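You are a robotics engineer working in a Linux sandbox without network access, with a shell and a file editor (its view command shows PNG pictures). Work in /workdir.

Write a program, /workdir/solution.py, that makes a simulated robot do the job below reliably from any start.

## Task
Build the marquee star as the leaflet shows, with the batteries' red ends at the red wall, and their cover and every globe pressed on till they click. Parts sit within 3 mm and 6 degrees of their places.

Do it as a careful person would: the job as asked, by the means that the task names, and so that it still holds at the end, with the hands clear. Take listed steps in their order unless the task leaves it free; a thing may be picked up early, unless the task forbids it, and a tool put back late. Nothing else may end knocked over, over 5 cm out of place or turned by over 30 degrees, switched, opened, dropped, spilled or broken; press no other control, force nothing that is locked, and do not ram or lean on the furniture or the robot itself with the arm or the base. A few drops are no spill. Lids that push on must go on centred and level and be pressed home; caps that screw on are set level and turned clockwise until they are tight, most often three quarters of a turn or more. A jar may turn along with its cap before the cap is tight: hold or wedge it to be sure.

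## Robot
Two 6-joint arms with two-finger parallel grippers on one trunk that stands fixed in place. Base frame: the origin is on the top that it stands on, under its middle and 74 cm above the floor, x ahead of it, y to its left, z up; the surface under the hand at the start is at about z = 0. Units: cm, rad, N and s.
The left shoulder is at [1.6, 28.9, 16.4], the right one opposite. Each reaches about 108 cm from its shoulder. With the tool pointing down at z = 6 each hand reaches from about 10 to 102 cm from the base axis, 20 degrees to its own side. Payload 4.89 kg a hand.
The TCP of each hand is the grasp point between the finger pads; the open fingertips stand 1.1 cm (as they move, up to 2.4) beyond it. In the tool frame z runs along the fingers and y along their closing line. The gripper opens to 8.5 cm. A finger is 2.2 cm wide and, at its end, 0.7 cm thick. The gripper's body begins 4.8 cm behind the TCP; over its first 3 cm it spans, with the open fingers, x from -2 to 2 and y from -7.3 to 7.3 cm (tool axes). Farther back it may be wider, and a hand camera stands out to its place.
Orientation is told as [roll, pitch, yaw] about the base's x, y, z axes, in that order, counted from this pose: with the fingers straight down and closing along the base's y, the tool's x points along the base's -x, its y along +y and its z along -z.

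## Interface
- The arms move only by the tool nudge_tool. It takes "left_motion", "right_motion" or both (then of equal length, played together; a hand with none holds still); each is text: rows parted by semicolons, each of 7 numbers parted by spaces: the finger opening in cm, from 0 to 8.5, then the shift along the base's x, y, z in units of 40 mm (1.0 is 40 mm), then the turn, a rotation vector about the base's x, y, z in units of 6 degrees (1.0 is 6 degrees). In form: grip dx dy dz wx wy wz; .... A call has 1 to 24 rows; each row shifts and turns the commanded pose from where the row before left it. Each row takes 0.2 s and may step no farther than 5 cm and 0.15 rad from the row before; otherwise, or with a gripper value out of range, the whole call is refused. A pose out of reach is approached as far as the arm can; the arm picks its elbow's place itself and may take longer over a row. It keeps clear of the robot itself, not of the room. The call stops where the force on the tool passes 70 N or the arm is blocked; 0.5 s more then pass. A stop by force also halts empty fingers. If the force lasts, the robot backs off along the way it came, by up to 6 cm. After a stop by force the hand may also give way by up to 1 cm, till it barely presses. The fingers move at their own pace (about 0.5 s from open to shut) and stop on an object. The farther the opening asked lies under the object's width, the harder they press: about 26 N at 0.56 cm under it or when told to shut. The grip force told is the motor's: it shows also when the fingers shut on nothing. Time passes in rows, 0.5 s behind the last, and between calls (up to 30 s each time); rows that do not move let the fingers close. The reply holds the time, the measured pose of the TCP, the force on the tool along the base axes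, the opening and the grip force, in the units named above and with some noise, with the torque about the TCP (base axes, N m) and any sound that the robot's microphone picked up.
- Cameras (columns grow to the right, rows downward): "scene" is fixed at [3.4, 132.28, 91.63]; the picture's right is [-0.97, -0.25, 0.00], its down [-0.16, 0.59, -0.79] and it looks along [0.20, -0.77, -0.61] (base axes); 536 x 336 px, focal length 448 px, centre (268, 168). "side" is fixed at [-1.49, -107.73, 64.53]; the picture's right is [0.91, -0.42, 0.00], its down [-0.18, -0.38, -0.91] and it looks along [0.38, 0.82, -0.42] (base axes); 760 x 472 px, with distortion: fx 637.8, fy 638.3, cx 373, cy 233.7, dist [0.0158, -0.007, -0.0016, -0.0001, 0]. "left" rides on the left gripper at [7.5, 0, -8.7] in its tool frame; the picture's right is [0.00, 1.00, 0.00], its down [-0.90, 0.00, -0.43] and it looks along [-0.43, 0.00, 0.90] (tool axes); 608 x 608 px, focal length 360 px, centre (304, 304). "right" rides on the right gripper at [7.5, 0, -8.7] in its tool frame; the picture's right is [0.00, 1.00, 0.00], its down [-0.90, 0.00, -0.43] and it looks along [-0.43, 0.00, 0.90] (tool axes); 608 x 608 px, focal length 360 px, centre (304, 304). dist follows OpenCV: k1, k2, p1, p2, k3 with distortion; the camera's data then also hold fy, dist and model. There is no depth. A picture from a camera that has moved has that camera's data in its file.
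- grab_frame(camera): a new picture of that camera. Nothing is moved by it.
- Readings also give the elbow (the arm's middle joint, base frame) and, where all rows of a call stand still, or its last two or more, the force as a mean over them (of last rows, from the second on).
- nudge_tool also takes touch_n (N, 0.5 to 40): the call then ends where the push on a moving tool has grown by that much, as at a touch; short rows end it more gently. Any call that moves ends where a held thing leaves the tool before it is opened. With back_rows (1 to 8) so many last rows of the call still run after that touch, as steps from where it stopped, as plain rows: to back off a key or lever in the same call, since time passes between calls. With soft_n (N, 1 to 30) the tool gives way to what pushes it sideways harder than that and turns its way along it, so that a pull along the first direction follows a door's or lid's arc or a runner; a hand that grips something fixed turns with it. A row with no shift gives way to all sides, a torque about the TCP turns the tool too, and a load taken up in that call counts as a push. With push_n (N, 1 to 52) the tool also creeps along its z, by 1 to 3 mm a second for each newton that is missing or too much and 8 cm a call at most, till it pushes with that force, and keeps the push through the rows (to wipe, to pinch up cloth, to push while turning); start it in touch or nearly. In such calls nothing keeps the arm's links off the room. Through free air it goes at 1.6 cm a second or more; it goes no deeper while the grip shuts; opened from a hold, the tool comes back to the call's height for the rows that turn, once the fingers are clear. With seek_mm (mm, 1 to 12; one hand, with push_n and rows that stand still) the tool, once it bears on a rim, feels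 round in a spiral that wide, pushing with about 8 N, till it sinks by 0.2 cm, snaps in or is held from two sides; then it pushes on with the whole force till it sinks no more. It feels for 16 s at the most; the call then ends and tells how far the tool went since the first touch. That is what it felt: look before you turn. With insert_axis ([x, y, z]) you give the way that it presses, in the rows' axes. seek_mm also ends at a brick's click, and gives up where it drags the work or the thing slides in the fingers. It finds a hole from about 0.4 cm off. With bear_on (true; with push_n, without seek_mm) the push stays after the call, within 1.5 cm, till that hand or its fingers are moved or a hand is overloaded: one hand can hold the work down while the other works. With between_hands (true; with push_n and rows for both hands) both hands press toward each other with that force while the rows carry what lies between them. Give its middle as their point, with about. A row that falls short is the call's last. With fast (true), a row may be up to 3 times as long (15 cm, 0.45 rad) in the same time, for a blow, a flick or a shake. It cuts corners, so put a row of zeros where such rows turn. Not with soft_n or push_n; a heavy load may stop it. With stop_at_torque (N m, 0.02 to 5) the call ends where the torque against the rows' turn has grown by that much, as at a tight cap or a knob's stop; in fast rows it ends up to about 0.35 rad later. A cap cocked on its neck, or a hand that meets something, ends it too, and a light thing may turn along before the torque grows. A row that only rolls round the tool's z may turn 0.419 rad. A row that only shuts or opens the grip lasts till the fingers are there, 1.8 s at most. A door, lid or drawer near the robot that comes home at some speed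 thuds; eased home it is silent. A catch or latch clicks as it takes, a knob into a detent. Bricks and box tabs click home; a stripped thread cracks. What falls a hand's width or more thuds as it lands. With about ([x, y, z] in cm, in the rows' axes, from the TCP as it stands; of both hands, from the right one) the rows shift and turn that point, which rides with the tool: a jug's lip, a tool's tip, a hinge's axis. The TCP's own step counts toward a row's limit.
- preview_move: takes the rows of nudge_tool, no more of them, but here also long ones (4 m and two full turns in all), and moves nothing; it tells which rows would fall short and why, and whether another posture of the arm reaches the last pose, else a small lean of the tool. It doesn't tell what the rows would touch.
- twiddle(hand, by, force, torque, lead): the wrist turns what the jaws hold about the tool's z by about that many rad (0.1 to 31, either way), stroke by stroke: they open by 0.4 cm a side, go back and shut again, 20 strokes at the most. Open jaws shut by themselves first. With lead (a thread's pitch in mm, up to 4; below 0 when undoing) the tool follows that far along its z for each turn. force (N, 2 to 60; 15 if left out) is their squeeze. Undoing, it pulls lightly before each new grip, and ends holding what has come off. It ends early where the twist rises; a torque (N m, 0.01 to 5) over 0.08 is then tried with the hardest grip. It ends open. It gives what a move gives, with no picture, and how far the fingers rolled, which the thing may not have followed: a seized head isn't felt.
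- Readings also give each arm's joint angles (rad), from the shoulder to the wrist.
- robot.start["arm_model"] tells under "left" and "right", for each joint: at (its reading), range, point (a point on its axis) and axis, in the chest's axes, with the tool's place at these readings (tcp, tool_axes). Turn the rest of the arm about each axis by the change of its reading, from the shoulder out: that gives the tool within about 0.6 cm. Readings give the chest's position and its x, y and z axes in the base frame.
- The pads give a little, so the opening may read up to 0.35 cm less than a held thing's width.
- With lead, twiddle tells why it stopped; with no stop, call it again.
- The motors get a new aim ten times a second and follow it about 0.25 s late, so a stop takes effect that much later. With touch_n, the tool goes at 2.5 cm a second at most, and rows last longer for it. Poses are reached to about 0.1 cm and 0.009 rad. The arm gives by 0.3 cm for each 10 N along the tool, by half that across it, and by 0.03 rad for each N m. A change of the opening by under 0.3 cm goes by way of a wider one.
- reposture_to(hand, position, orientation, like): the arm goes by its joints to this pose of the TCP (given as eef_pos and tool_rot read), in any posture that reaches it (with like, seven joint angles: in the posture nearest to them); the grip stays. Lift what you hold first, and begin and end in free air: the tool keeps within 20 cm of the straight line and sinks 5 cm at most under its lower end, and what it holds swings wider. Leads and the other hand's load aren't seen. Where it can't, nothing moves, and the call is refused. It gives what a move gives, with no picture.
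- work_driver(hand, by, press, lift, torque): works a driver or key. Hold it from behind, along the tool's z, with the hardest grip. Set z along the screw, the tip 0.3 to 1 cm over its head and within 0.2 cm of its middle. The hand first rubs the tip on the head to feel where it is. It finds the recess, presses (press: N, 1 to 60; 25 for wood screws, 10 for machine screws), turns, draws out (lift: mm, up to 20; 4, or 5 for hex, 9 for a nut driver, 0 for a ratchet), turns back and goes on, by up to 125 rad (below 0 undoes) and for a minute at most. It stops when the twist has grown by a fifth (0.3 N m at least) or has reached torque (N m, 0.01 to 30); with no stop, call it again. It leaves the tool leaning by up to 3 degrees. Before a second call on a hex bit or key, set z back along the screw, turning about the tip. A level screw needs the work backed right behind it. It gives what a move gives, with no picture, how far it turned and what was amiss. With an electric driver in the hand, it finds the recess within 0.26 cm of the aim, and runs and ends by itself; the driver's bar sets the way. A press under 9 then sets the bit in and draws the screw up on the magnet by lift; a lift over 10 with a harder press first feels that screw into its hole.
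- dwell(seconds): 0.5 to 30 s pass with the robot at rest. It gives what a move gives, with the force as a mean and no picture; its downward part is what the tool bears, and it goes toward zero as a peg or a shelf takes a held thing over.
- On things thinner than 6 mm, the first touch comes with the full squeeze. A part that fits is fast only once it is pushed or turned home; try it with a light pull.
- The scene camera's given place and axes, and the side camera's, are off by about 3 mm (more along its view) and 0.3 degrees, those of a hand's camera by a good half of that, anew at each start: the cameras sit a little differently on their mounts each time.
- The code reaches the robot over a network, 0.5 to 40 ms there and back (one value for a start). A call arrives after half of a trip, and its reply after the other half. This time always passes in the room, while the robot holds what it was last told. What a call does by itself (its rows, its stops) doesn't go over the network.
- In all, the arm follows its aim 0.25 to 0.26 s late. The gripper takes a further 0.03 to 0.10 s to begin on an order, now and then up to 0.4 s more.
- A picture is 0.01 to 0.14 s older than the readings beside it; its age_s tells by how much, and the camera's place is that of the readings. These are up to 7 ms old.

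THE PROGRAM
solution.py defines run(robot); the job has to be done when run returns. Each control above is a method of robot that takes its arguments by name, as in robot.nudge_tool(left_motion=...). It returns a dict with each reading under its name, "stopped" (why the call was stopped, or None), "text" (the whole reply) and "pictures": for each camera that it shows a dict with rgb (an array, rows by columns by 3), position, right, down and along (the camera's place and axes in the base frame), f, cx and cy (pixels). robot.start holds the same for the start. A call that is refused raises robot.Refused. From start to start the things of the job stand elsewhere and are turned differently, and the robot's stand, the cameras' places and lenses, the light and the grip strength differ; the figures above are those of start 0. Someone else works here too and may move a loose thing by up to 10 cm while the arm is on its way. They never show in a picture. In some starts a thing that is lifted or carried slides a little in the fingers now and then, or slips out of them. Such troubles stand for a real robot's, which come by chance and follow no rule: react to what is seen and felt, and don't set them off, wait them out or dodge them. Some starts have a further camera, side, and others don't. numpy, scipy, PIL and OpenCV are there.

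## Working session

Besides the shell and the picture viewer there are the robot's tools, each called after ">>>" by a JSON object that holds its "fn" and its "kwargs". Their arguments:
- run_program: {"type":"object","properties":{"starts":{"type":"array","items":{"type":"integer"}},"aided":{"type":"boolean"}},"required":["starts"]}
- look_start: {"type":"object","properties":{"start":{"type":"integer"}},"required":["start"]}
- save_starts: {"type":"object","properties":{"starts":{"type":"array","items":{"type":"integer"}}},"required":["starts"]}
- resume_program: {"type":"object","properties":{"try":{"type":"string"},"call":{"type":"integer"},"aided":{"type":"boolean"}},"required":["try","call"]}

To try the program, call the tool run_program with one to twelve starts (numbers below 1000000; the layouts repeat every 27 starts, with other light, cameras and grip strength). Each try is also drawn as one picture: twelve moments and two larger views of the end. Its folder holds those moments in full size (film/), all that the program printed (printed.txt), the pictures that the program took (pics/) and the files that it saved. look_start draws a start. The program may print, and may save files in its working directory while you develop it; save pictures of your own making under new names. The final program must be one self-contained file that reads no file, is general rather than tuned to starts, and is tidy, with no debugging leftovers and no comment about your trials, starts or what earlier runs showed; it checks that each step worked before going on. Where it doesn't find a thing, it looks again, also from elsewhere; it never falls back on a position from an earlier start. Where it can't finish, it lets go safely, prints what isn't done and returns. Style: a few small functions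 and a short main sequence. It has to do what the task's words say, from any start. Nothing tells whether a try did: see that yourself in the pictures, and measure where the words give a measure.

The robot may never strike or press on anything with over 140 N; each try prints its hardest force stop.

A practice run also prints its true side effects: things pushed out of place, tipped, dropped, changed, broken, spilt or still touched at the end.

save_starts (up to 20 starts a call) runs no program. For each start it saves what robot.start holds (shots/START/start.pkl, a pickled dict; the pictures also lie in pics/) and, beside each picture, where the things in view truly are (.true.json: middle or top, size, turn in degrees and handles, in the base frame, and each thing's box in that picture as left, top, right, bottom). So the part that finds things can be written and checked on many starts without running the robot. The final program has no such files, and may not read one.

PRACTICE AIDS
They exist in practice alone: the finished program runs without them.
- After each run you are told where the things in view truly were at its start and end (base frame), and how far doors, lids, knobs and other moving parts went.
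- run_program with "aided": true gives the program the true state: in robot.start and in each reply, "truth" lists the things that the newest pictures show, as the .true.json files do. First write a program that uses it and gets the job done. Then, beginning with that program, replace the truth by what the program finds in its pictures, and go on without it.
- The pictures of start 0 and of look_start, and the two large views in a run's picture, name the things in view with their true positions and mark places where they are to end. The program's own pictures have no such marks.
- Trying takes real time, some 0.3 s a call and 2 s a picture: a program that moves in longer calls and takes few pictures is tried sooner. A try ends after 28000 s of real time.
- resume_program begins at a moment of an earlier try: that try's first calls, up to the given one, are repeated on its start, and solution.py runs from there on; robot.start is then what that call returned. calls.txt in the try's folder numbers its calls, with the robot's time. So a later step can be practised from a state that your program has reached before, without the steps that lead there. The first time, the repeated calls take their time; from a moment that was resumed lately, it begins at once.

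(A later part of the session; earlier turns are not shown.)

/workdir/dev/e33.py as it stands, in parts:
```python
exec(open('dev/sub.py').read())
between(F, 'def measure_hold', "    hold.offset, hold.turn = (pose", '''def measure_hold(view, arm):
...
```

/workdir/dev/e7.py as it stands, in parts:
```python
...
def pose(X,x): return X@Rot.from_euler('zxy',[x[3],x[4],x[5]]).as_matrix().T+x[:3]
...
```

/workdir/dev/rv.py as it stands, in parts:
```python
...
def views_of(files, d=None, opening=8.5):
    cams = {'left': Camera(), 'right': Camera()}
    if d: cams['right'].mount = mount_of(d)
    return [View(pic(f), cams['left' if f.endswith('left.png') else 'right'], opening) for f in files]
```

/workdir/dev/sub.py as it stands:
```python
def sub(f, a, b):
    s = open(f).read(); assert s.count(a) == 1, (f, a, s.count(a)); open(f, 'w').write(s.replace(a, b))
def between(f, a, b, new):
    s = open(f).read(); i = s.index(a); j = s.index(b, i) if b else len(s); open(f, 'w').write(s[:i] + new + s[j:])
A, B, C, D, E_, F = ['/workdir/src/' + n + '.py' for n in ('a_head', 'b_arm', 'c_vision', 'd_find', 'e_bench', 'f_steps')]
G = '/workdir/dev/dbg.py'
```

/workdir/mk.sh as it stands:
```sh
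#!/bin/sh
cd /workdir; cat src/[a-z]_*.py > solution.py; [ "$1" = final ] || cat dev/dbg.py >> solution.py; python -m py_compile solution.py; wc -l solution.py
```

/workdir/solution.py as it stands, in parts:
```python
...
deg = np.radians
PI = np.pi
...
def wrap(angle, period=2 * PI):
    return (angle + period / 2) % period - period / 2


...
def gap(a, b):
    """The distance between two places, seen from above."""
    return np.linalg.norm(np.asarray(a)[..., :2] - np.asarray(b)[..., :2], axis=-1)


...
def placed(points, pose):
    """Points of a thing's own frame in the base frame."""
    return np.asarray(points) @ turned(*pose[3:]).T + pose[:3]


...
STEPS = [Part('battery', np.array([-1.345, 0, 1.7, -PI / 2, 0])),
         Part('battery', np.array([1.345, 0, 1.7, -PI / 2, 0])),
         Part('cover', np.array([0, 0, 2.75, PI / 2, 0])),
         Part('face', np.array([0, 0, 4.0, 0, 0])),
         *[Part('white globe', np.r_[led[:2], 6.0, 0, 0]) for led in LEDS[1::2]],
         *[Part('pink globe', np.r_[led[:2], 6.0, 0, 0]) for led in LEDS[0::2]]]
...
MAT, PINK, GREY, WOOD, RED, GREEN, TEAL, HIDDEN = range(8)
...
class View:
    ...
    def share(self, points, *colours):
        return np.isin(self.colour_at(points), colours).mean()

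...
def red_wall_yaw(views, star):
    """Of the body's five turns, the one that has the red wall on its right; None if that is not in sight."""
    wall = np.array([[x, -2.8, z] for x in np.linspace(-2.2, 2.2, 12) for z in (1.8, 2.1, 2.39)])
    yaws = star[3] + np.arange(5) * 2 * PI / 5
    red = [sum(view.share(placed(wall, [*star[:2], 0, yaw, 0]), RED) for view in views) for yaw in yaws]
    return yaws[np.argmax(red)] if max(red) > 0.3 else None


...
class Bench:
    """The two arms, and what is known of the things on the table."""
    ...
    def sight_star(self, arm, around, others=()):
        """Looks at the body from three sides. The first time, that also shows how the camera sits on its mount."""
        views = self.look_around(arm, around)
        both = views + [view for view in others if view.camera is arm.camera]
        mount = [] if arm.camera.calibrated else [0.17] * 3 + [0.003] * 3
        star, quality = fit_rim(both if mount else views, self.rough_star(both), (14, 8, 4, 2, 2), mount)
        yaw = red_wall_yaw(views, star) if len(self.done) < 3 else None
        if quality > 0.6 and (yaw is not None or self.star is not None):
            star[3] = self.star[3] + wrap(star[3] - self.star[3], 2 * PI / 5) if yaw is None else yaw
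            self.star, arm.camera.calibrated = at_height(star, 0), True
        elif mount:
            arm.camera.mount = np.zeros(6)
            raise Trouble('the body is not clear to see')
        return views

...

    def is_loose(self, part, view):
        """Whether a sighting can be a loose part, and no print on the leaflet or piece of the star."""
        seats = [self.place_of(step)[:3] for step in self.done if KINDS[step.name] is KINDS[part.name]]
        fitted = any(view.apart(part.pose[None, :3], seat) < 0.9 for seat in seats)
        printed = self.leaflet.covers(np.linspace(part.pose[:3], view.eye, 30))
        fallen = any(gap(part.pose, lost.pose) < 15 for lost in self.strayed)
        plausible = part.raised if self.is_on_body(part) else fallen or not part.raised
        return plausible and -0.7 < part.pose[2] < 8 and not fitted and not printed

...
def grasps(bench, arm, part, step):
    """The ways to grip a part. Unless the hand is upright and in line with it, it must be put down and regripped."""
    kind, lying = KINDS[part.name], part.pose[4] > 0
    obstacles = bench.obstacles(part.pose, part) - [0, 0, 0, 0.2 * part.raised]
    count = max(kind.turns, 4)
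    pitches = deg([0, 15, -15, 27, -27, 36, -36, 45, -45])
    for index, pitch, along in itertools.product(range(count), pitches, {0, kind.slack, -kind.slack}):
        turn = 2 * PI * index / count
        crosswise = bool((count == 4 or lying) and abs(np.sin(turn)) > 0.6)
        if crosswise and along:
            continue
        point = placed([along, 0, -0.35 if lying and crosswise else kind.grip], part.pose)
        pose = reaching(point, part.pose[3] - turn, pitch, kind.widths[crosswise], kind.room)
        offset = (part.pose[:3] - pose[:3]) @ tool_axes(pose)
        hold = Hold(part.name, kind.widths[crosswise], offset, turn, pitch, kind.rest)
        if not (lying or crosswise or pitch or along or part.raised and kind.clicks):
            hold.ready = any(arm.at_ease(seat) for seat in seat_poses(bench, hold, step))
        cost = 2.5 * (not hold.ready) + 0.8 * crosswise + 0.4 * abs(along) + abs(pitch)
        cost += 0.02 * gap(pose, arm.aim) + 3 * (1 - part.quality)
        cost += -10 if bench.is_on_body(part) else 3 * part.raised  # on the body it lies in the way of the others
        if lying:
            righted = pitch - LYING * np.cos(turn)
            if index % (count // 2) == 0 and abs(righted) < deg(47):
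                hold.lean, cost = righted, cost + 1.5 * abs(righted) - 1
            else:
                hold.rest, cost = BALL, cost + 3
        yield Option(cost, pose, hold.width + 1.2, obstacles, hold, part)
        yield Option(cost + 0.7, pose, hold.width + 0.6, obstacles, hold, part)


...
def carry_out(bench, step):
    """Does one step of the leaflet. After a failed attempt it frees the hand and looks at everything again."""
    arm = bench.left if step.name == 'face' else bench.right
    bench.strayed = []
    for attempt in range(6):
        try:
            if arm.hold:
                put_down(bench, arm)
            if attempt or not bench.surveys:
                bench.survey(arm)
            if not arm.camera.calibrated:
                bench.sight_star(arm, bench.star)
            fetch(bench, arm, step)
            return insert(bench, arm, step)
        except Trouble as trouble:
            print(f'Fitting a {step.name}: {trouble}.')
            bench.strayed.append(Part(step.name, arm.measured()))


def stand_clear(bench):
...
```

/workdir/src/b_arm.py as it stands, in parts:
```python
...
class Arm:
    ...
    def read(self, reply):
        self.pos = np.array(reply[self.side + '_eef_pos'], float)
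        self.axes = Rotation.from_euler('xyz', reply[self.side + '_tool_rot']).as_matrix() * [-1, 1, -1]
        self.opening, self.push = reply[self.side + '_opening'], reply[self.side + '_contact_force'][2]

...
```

View /workdir/v/a.png

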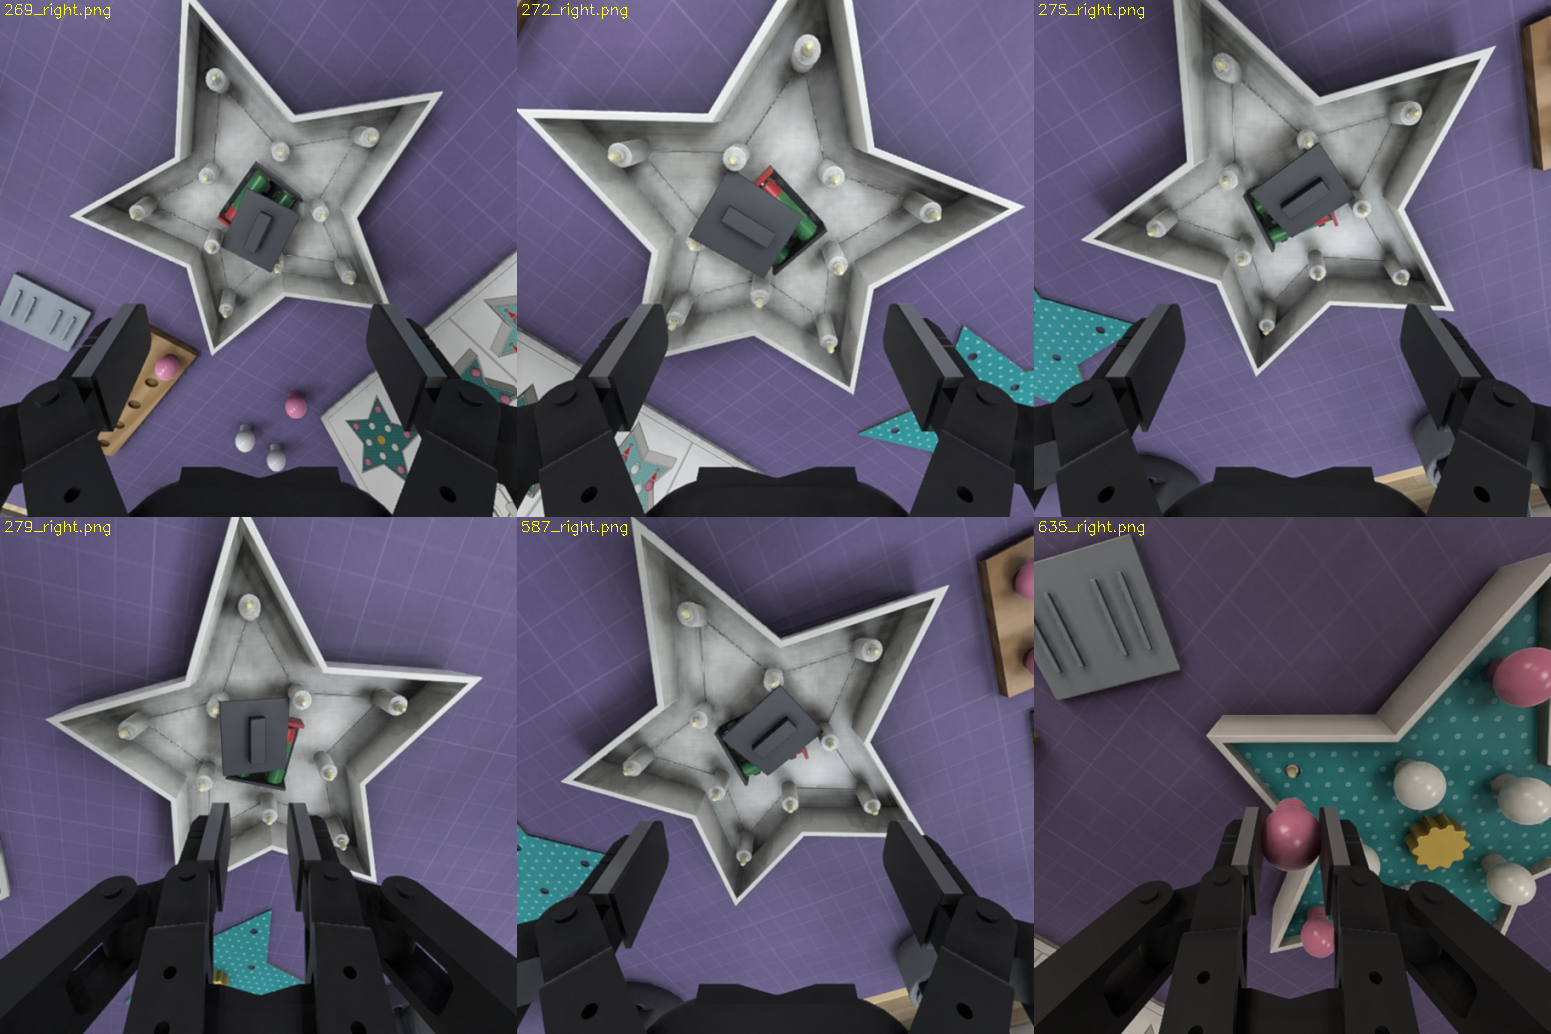

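```bash
cd /workdir; grep -c "pressed True" runs/033_start215/trace.txt; grep -c snap runs/033_start215/trace.txt; grep "seat \[" runs/033_start215/trace.txt | tail -5; python - <<'E'
import glob,re,os
out=[]
for d in sorted(glob.glob('/workdir/runs/0[23]*_start*')):
    if int(os.path.basename(d)[:3]) not in (27,28,29,32,33): continue
    L=open(d+'/trace.txt').read().split('\n'); face=False
    for i,l in enumerate(L):
        if 'STEP' in l: face='face' in l
        m=re.search(r'shut (\S+) \[(.*)\]',l)
        if face and m and float(m.group(1))>2:
            nxt=' '.join(L[i+1:i+4])
            out.append((float(m.group(2).split()[2]),float(m.group(1)),'left the fingers' in nxt,d[-3:]))
out.sort()
print(len(out),' '.join('%.2f%s'%(z,'*'+d+'(%.2f)'%w if s else '') for z,w,s,d in out))
E
```

```text
14
13
 383  606   seat [33.26 16.84  7.43 45.94  0.  ]
 429  680   seat [25.93 26.37  7.38 61.04  0.  ]
 463  727   seat [14.59 22.61  7.32 76.08  0.  ]
 516  807   seat [14.78 10.49  7.34 61.05  0.  ]
 586  927   seat [26.35  6.95  7.39 46.03  0.  ]
65 2.61 2.61 2.62 2.62 2.62 2.63 2.63 2.64 2.64 2.65*220(3.39) 2.65 2.66 2.66 2.66 2.66 2.67 2.68 2.68 2.68 2.69 2.70 2.70 2.70 2.71 2.71 2.72 2.73 2.73 2.74 2.75 2.75 2.76 2.77 2.77 2.79 2.79 2.79 2.80 2.80 2.80 2.81 2.81 2.81 2.83 2.83*214(3.41) 2.84 2.84 2.84 2.87 2.88*205(3.38) 2.88 2.90 2.91*223(3.42) 2.92 2.92 2.92 2.93*201(3.40) 2.94 2.99 3.06 3.06 3.06 3.07 3.09 3.16
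```

```bash
cd /workdir; cat > dev/e34.py <<'E'
exec(open('dev/sub.py').read())
sub(E_, """        cost += 0.02 * gap(pose, arm.aim) + 3 * (1 - part.quality)
""", """        cost += 0.02 * gap(pose, arm.aim) + 3 * (1 - part.quality) + 1.5 * bench.failures_at(pose)
""")
sub(E_, """    def is_loose(self, part, view):""", '''    def failures_at(self, pose):
        """How often a grip with the fingers at this place and in this line has failed in the present step."""
        return sum(gap(pose, old.pose) < 1.5 and abs(wrap(pose[3] - old.pose[3], PI)) < 0.3 for old in self.strayed)

    def is_loose(self, part, view):''')
sub(F, "for attempt in range(6):", "for attempt in range(8):")
E
python dev/e34.py; ./mk.sh; cat >> solution.py <<'E'

def _resume(robot):
    bench = Bench(robot); bench.done = STEPS[:2]
    carry_out(bench, STEPS[2]); stand_clear(bench); print(len(bench.done))
_run = _resume
E
sed -n 186,194p runs/033_start220/calls.txt
```

```text
1213 solution.py
186 298.1 s nudge_tool
187 299.1 s nudge_tool
188 301.0 s nudge_tool
189 301.0 s preview_move
190 305.2 s nudge_tool
191 310.6 s nudge_tool
192 312.8 s nudge_tool
193 312.8 s preview_move
194 318.1 s nudge_tool
```

>>> {"fn": "resume_program", "kwargs": {"try": "runs/033_start220", "call": 190}}

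```text
start 220: the program ran to its end; ended at 643 s after 163 calls; force stops 0; side effects: none; picture: runs/034_start220/film.png
truly, at the start (base frame, cm): marquee star middle [37.1, 6.3, 2.4], turned -91.0 degrees; star face middle [33.1, 39.5, 0.9], turned 90.0 degrees; green battery middle [7.7, -11.2, 0.7], turned -6.0 degrees; green battery middle [15.6, -32.2, 0.7], turned -21.0 degrees; battery cover middle [23.8, -27.8, 0.5], turned -76.0 degrees; pink globe middle [32.1, -14.7, 2.2], turned -90.0 degrees; white globe middle [32.0, -19.5, 2.2], turned -90.0 degrees; pink globe middle [32.0, -29.1, 2.2], turned -90.0 degrees; white globe middle [32.0, -24.3, 2.2], turned -90.0 degrees; pink globe middle [37.6, -14.8, 2.2], turned -90.0 degrees; white globe middle [29.3, -40.2, 1.6], turned -23.0 degrees; pink globe middle [53.9, -11.7, 1.6], turned 166.0 degrees; white globe middle [52.5, -20.8, 1.6], turned 78.0 degrees; pink globe middle [50.2, -41.1, 1.6], turned 169.0 degrees; white globe middle [58.4, -21.7, 1.6], turned -14.0 degrees; star leaflet middle [68.7, 8.3, 13.3], turned -90.0 degrees
truly, at the end (base frame, cm): marquee star middle [36.7, 6.3, 2.4], turned -91.0 degrees; star face middle [33.1, 39.5, 0.9], turned 90.0 degrees; green battery middle [33.8, 6.3, 1.7], turned -91.0 degrees; battery cover middle [35.2, 6.3, 3.0], turned -163.0 degrees; pink globe middle [32.1, -14.7, 2.2], turned -90.0 degrees; white globe middle [32.0, -19.5, 2.2], turned -90.0 degrees; pink globe middle [32.0, -29.1, 2.2], turned -90.0 degrees; white globe middle [32.0, -24.3, 2.2], turned -90.0 degrees; pink globe middle [37.6, -14.8, 2.2], turned -90.0 degrees; white globe middle [29.3, -40.2, 1.6], turned -23.0 degrees; pink globe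 middle [53.9, -11.7, 1.6], turned 166.0 degrees; white globe middle [52.5, -20.8, 1.6], turned 78.0 degrees; pink globe middle [50.2, -41.1, 1.6], turned 169.0 degrees; white globe middle [58.4, -21.7, 1.6], turned -14.0 degrees
Fitting a cover: there is no way to grip a cover.
3
```

```bash
cd /workdir; grep -v "touch_n': 6\|leaflet" runs/034_start220/trace.txt | cut -c1-210 | head -40; grep "lower" runs/034_start220/trace.txt | rev | cut -c1-330 | rev; echo; grep -h "  leaflet" runs/033_start220/trace.txt | cut -c1-120
```

```text
   0    0 STEP 2 cover real 283
  44  383   rim 9 [35.13  6.34  4.72 -0.68  0.  ] moved [ 0.13  0.09 -0.68] q0.97 [-0.01  0.07  0.19 -0.02 -0.04  0.06]
  44  383   loose face [34.6 39.5  0.2 36.1  0. ] 1.00; pink  [ 32.  -29.3   2.    0.    0. ] 1.00; pink  [ 53.8 -11.7   1.9   0.    0. ] 1.00; pink  [ 31.9 -14.8   2.4   0.    0. ] 1.00; pink  [ 50.1 -41.1   2
  44  383 TROUBLE there is no way to grip a cover
  96  495   rim 3 [35.15  6.34  4.72 -0.71  0.  ] moved [ 0.15 -0.41 -0.71] q0.95 [-0.01  0.07  0.19 -0.02 -0.04  0.06]
  96  495   loose cover [35.9  6.3  2.8 91.7  0. ] 0.85; face [34.4 39.6  0.1 36.1  0. ] 1.00; pink  [ 31.9 -14.6   2.    0.    0. ] 1.00; pink  [ 31.9 -29.2   2.1   0.    0. ] 1.00; pink  [ 53.8 -11.7   2.    
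  97  495   choose grip a cover cost -6.95 [35.85  6.26  5.3  91.67  0.  ] clear 0.70 [35.85  6.26  2.8  91.67  0.  ] q0.85 RELAY lean 0
 110  545   choose grip a cover cost -6.12 [35.88  6.27  5.1   1.65  0.  ] clear 0.50 [35.88  6.27  2.7  91.65  0.  ] q0.88 RELAY lean 0
 114  565    nudge r {'touch_n': 3} [35.86  6.11  4.86] F [0.5 0.7 0.3] op 4.6 stopped in row 13 (right hand): the force on the tool changed by as mu 
 116  567    shut 3.59 [35.89  6.03  5.1 ]
 118  568   choose put the cover down cost 0.02 [16.   7.   2.7 54.   0. ] clear 3.33 [ 16.    7.    0.3 144.    0. ] q1.00 RELAY lean 0
 121  578    nudge r {'touch_n': 2} [16.13  6.89  2.66] F [ 0.  -0.3  2. ] op 3.59 stopped in row 15 (right hand): the force on the tool changed by as mu 
 124  581   choose grip a cover cost 0.14 [ 16.    7.    2.8 144.    0. ] clear 3.21 [ 16.    7.    0.3 144.    0. ] q1.00 ready
 127  586   choose grip a cover cost 0.14 [ 16.06   6.9    2.84 143.15   0.  ] clear 3.21 [ 16.06   6.9    0.34 143.15   0.  ] q1.00 ready
 130  597    nudge r {'touch_n': 3} [16.26  6.87  2.63] F [ 0.5 -0.1 -0.2] op 2.37 stopped in row 13 (right hand): the force on the tool changed by as mu 
 132  599    shut 1.22 [16.23  6.88  2.8 ]
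 137  607   held [-0.11  0.04  2.56] change [-0.11  0.04  0.06] turn 0.19 q0.90/1 pitch 0.2
 137  607   rim 1 [ 35.15   6.38   4.72 287.31   0.  ] moved [0.01 0.04 0.02] q0.96
 138  607   seat [35.06  6.32  5.31 17.11  0.  ]
 158  632   lower True +0.04,+0.03,-0.5 z1.55/-0 | +0.13,+0.07,-0.0 z1.45/-1 | +0.01,+0.05,-0.0 z1.30/0 | +0.02,-0.01,-0.0 z1.20/1 | -0.00,-0.01,-0.0 z1.09/-0 | +0.02,-0.02,-0.0 z0.98/-0 | -0.12,+0.07,-0.0 z0.8
 158  632   pressed True off [ 0.07 -0.03 -0.04] yaw -0.04
 163  643 END pics 34 real 578

  42   67   leaflet [58.75  8.25  0.    0.    0.  ] star [35.47  6.33  0.   -0.7   0.  ] real 277
 242  400   leaflet [58.75  8.5   0.    0.    0.  ] star [35.16  6.35  0.   -0.63  0.  ] real 725
 305  543   leaflet [58.75  8.25  0.    0.    0.  ] star [35.16  6.33  0.   -0.69  0.  ] real 930
 378  713   leaflet [58.75  8.25  0.    0.    0.  ] star [35.16  6.31  0.   -0.7   0.  ] real 1138
 451  877   leaflet [58.75  8.5   0.    0.    0.  ] star [35.17  6.32  0.   -0.65  0.  ] real 1295
 524 1036   leaflet [58.75  8.25  0.    0.    0.  ] star [35.19  6.34  0.   -0.61  0.  ] real 1511
 660 1294   leaflet [58.75  8.25  0.    0.    0.  ] star [35.06  6.2   0.   -1.17  0.  ] real 1765bash: rev: command not found
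bash: rev: command not found
```

```bash
cd /workdir; grep -h "  leaflet" runs/034_start220/trace.txt | cut -c1-120; cat > dev/e35.py <<'E'
exec(open('dev/sub.py').read())
sub(E_, "        yaw = red_wall_yaw(views, star) if len(self.done) < 3 else None\n", "        yaw = None if self.done else red_wall_yaw(views, star)  # fitted parts hide the wall and show red themselves\n")
E
python dev/e35.py; awk 'length>120{print FILENAME":"FNR": "$0}' src/*.py; ./mk.sh; cat >> solution.py <<'E'

def _resume(robot):
    bench = Bench(robot); bench.done = STEPS[:2]; bench.star = np.array([35.4, 6.3, 0, deg(-0.7), 0])
    carry_out(bench, STEPS[2]); stand_clear(bench); print(len(bench.done))
_run = _resume
E
cat > dev/t_red.py <<'E'
# margin of the red wall's vote in the first survey of every run
exec(open('/workdir/dev/rv.py').read())
res=[]
for d in sorted(glob.glob('/workdir/runs/0[23]*_start*')):
    if int(os.path.basename(d)[:3]) not in (27,28,32,33): continue
    m=[re.search(r'^\s*(\d+).*leaflet \[.*?\] star \[(.*?)\]',l) for l in open(d+'/trace.txt')]; m=[x for x in m if x][0]
    star=np.array(m.group(2).split(),float); star[3]=deg(star[3])
    grabs=[int(l.split()[0]) for l in open(d+'/calls.txt') if 'grab_frame' in l]
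    pics=sorted([f for f in glob.glob(d+'/pics/*.png') if not os.path.basename(f).startswith('000_') and ('left' in os.path.basename(f) or 'right' in os.path.basename(f))], key=lambda f:int(os.path.basename(f).split('_')[0]))
    fs=[p for p,g in zip(pics,grabs) if g<=int(m.group(1)) and 'right' in os.path.basename(p)][-5:]
    views=views_of(fs,d)[-3:]
    wall = np.array([[x, -2.8, z] for x in np.linspace(-2.2, 2.2, 12) for z in (1.8, 2.1, 2.39)])
    red=[sum(v.share(placed(wall,[*star[:2],0,star[3]+k*2*PI/5,0]),RED) for v in views) for k in range(5)]
    res.append('%s %.2f/%.2f'%(d[-3:],red[0],max(red[1:])))
print(' | '.join(res))
E
python dev/t_red.py
```

```text
  44  383   leaflet [58.75  8.25  0.    0.    0.  ] star [35.13  6.34  0.   -0.68  0.  ] real 361
  96  495   leaflet [58.75  8.25  0.    0.    0.  ] star [ 35.15   6.34   0.   287.29   0.  ] real 463
1213 solution.py
101 3.00/0.33 | 102 3.00/0.36 | 103 3.00/0.31 | 104 3.00/0.36 | t84 3.00/0.31 | t87 3.00/0.36 | t88 3.00/0.58 | t90 3.00/0.39 | t91 3.00/0.39 | t92 3.00/0.44 | t96 3.00/0.39 | t99 3.00/0.31 | 105 3.00/0.39 | 106 3.00/0.36 | 107 3.00/0.39 | 108 3.00/0.47 | 109 3.00/0.36 | 110 3.00/0.56 | 126 3.00/0.36 | t93 3.00/0.36 | t94 3.00/0.42 | t95 3.00/0.33 | t97 3.00/0.33 | t98 3.00/0.36 | 200 3.00/0.42 | 201 3.00/0.33 | 202 3.00/0.33 | 203 3.00/0.33 | 204 3.00/0.39 | 205 3.00/0.42 | 206 2.94/0.44 | 207 3.00/0.36 | 208 3.00/0.56 | 209 3.00/0.33 | 210 3.00/0.36 | 211 3.00/0.36 | 212 3.00/0.36 | 213 3.00/0.31 | 214 3.00/0.36 | 215 3.00/0.39 | 216 3.00/0.39 | 217 3.00/0.31 | 218 3.00/0.47 | 219 3.00/0.36 | 220 3.00/0.36 | 221 3.00/0.33 | 222 3.00/0.42 | 223 3.00/0.58
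```

>>> {"fn": "resume_program", "kwargs": {"try": "runs/033_start220", "call": 192}}

```text
start 220: the program ran to its end; ended at 464 s after 84 calls; force stops 0; side effects: none; picture: runs/035_start220/film.png
truly, at the start (base frame, cm): marquee star middle [37.1, 6.3, 2.4], turned -91.0 degrees; star face middle [33.1, 39.5, 0.9], turned 90.0 degrees; green battery middle [7.7, -11.2, 0.7], turned -6.0 degrees; green battery middle [15.6, -32.2, 0.7], turned -21.0 degrees; battery cover middle [23.8, -27.8, 0.5], turned -76.0 degrees; pink globe middle [32.1, -14.7, 2.2], turned -90.0 degrees; white globe middle [32.0, -19.5, 2.2], turned -90.0 degrees; pink globe middle [32.0, -29.1, 2.2], turned -90.0 degrees; white globe middle [32.0, -24.3, 2.2], turned -90.0 degrees; pink globe middle [37.6, -14.8, 2.2], turned -90.0 degrees; white globe middle [29.3, -40.2, 1.6], turned -23.0 degrees; pink globe middle [53.9, -11.7, 1.6], turned 166.0 degrees; white globe middle [52.5, -20.8, 1.6], turned 78.0 degrees; pink globe middle [50.2, -41.1, 1.6], turned 169.0 degrees; white globe middle [58.4, -21.7, 1.6], turned -14.0 degrees; star leaflet middle [68.7, 8.3, 13.3], turned -90.0 degrees
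truly, at the end (base frame, cm): marquee star middle [36.7, 6.3, 2.4], turned -91.0 degrees; star face middle [33.1, 39.5, 0.9], turned 90.0 degrees; green battery middle [33.8, 6.3, 1.7], turned -91.0 degrees; green battery middle [36.6, 6.3, 1.7], turned -91.0 degrees; battery cover middle [35.2, 6.3, 3.0], turned -91.0 degrees; pink globe middle [32.1, -14.7, 2.2], turned -90.0 degrees; white globe middle [32.0, -19.5, 2.2], turned -90.0 degrees; pink globe middle [32.0, -29.1, 2.2], turned -90.0 degrees; white globe middle [32.0, -24.3, 2.2], turned -90.0 degrees; pink globe middle [37.6, -14.8, 2.2], turned -90.0 degrees; white globe middle [29.3, -40.2, 1.6], turned -23.0 degrees; pink globe middle [53.9, -11.7, 1.6], turned 166.0 degrees; white globe middle [52.5, -20.8, 1.6], turned 78.0 degrees; pink globe middle [50.2, -41.1, 1.6], turned 169.0 degrees; white globe middle [58.4, -21.7, 1.6], turned -14.0 degrees; globe holder middle [34.8, -24.3, 0.6], turned -90.0 degrees
3
```

```bash
cd /workdir; cat > dev/e36.py <<'E'
exec(open('dev/sub.py').read())
sub(D, "if max(red) > 0.3 else None", "if max(red) > 0.5 * len(views) else None")
E
python dev/e36.py; ./mk.sh final; cp -r src dev/src_036; python - <<'E'
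import ast,re,collections
s=open('/workdir/solution.py').read(); t=ast.parse(s)
use=collections.Counter(re.findall(r'[A-Za-z_]\w*',s))
names=set()
for n in ast.walk(t):
    if isinstance(n,(ast.FunctionDef,ast.ClassDef)): names.add(n.name)
    if isinstance(n,ast.Name) and isinstance(n.ctx,ast.Store): names.add(n.id)
    if isinstance(n,ast.Attribute) and isinstance(n.ctx,ast.Store): names.add(n.attr)
    if isinstance(n,ast.alias): names.add((n.asname or n.name).split('.')[0])
print('used once:',[n for n in names if use[n]<2])
print('longest:',sorted(((n.end_lineno-n.lineno+1,n.name) for n in ast.walk(t) if isinstance(n,ast.FunctionDef)),reverse=True)[:6])
print([l for l in s.split('\n') if re.search(r'open\(|truth|pickle|imwrite|trace|debug|trial',l)])
E
awk 'length>120' solution.py | wc -l; grep -n "print(" solution.py; tail -32 solution.py
```

```text
1152 solution.py
used once: ['run']
longest: [(32, 'fit'), (28, 'grasps'), (22, 'insert'), (21, 'send'), (21, '__init__'), (20, 'pick')]
[]
0
1129:            print(f'Fitting a {step.name}: {trouble}.')
1152:    print('Not fitted: ' + ', '.join(missing) + '.' if missing else 'The star is built.')
                put_down(bench, arm)
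            if attempt or not bench.surveys:
                bench.survey(arm)
            if not arm.camera.calibrated:
                bench.sight_star(arm, bench.star)
            fetch(bench, arm, step)
            return insert(bench, arm, step)
        except Trouble as trouble:
            print(f'Fitting a {step.name}: {trouble}.')
            bench.strayed.append(Part(step.name, arm.measured()))


def stand_clear(bench):
    for arm in (bench.right, bench.left):
        with contextlib.suppress(Trouble):
            if arm.hold:
                put_down(bench, arm)
        with contextlib.suppress(Trouble):
            if arm.hold:
                release(arm, at_height(arm.aim, 2.5))
            bench.park(arm)


def run(robot):
    bench = Bench(robot)
    for step in STEPS:
        carry_out(bench, step)
        if step not in bench.done:
            break
    stand_clear(bench)
    missing = [step.name for step in STEPS if step not in bench.done]
    print('Not fitted: ' + ', '.join(missing) + '.' if missing else 'The star is built.')
```

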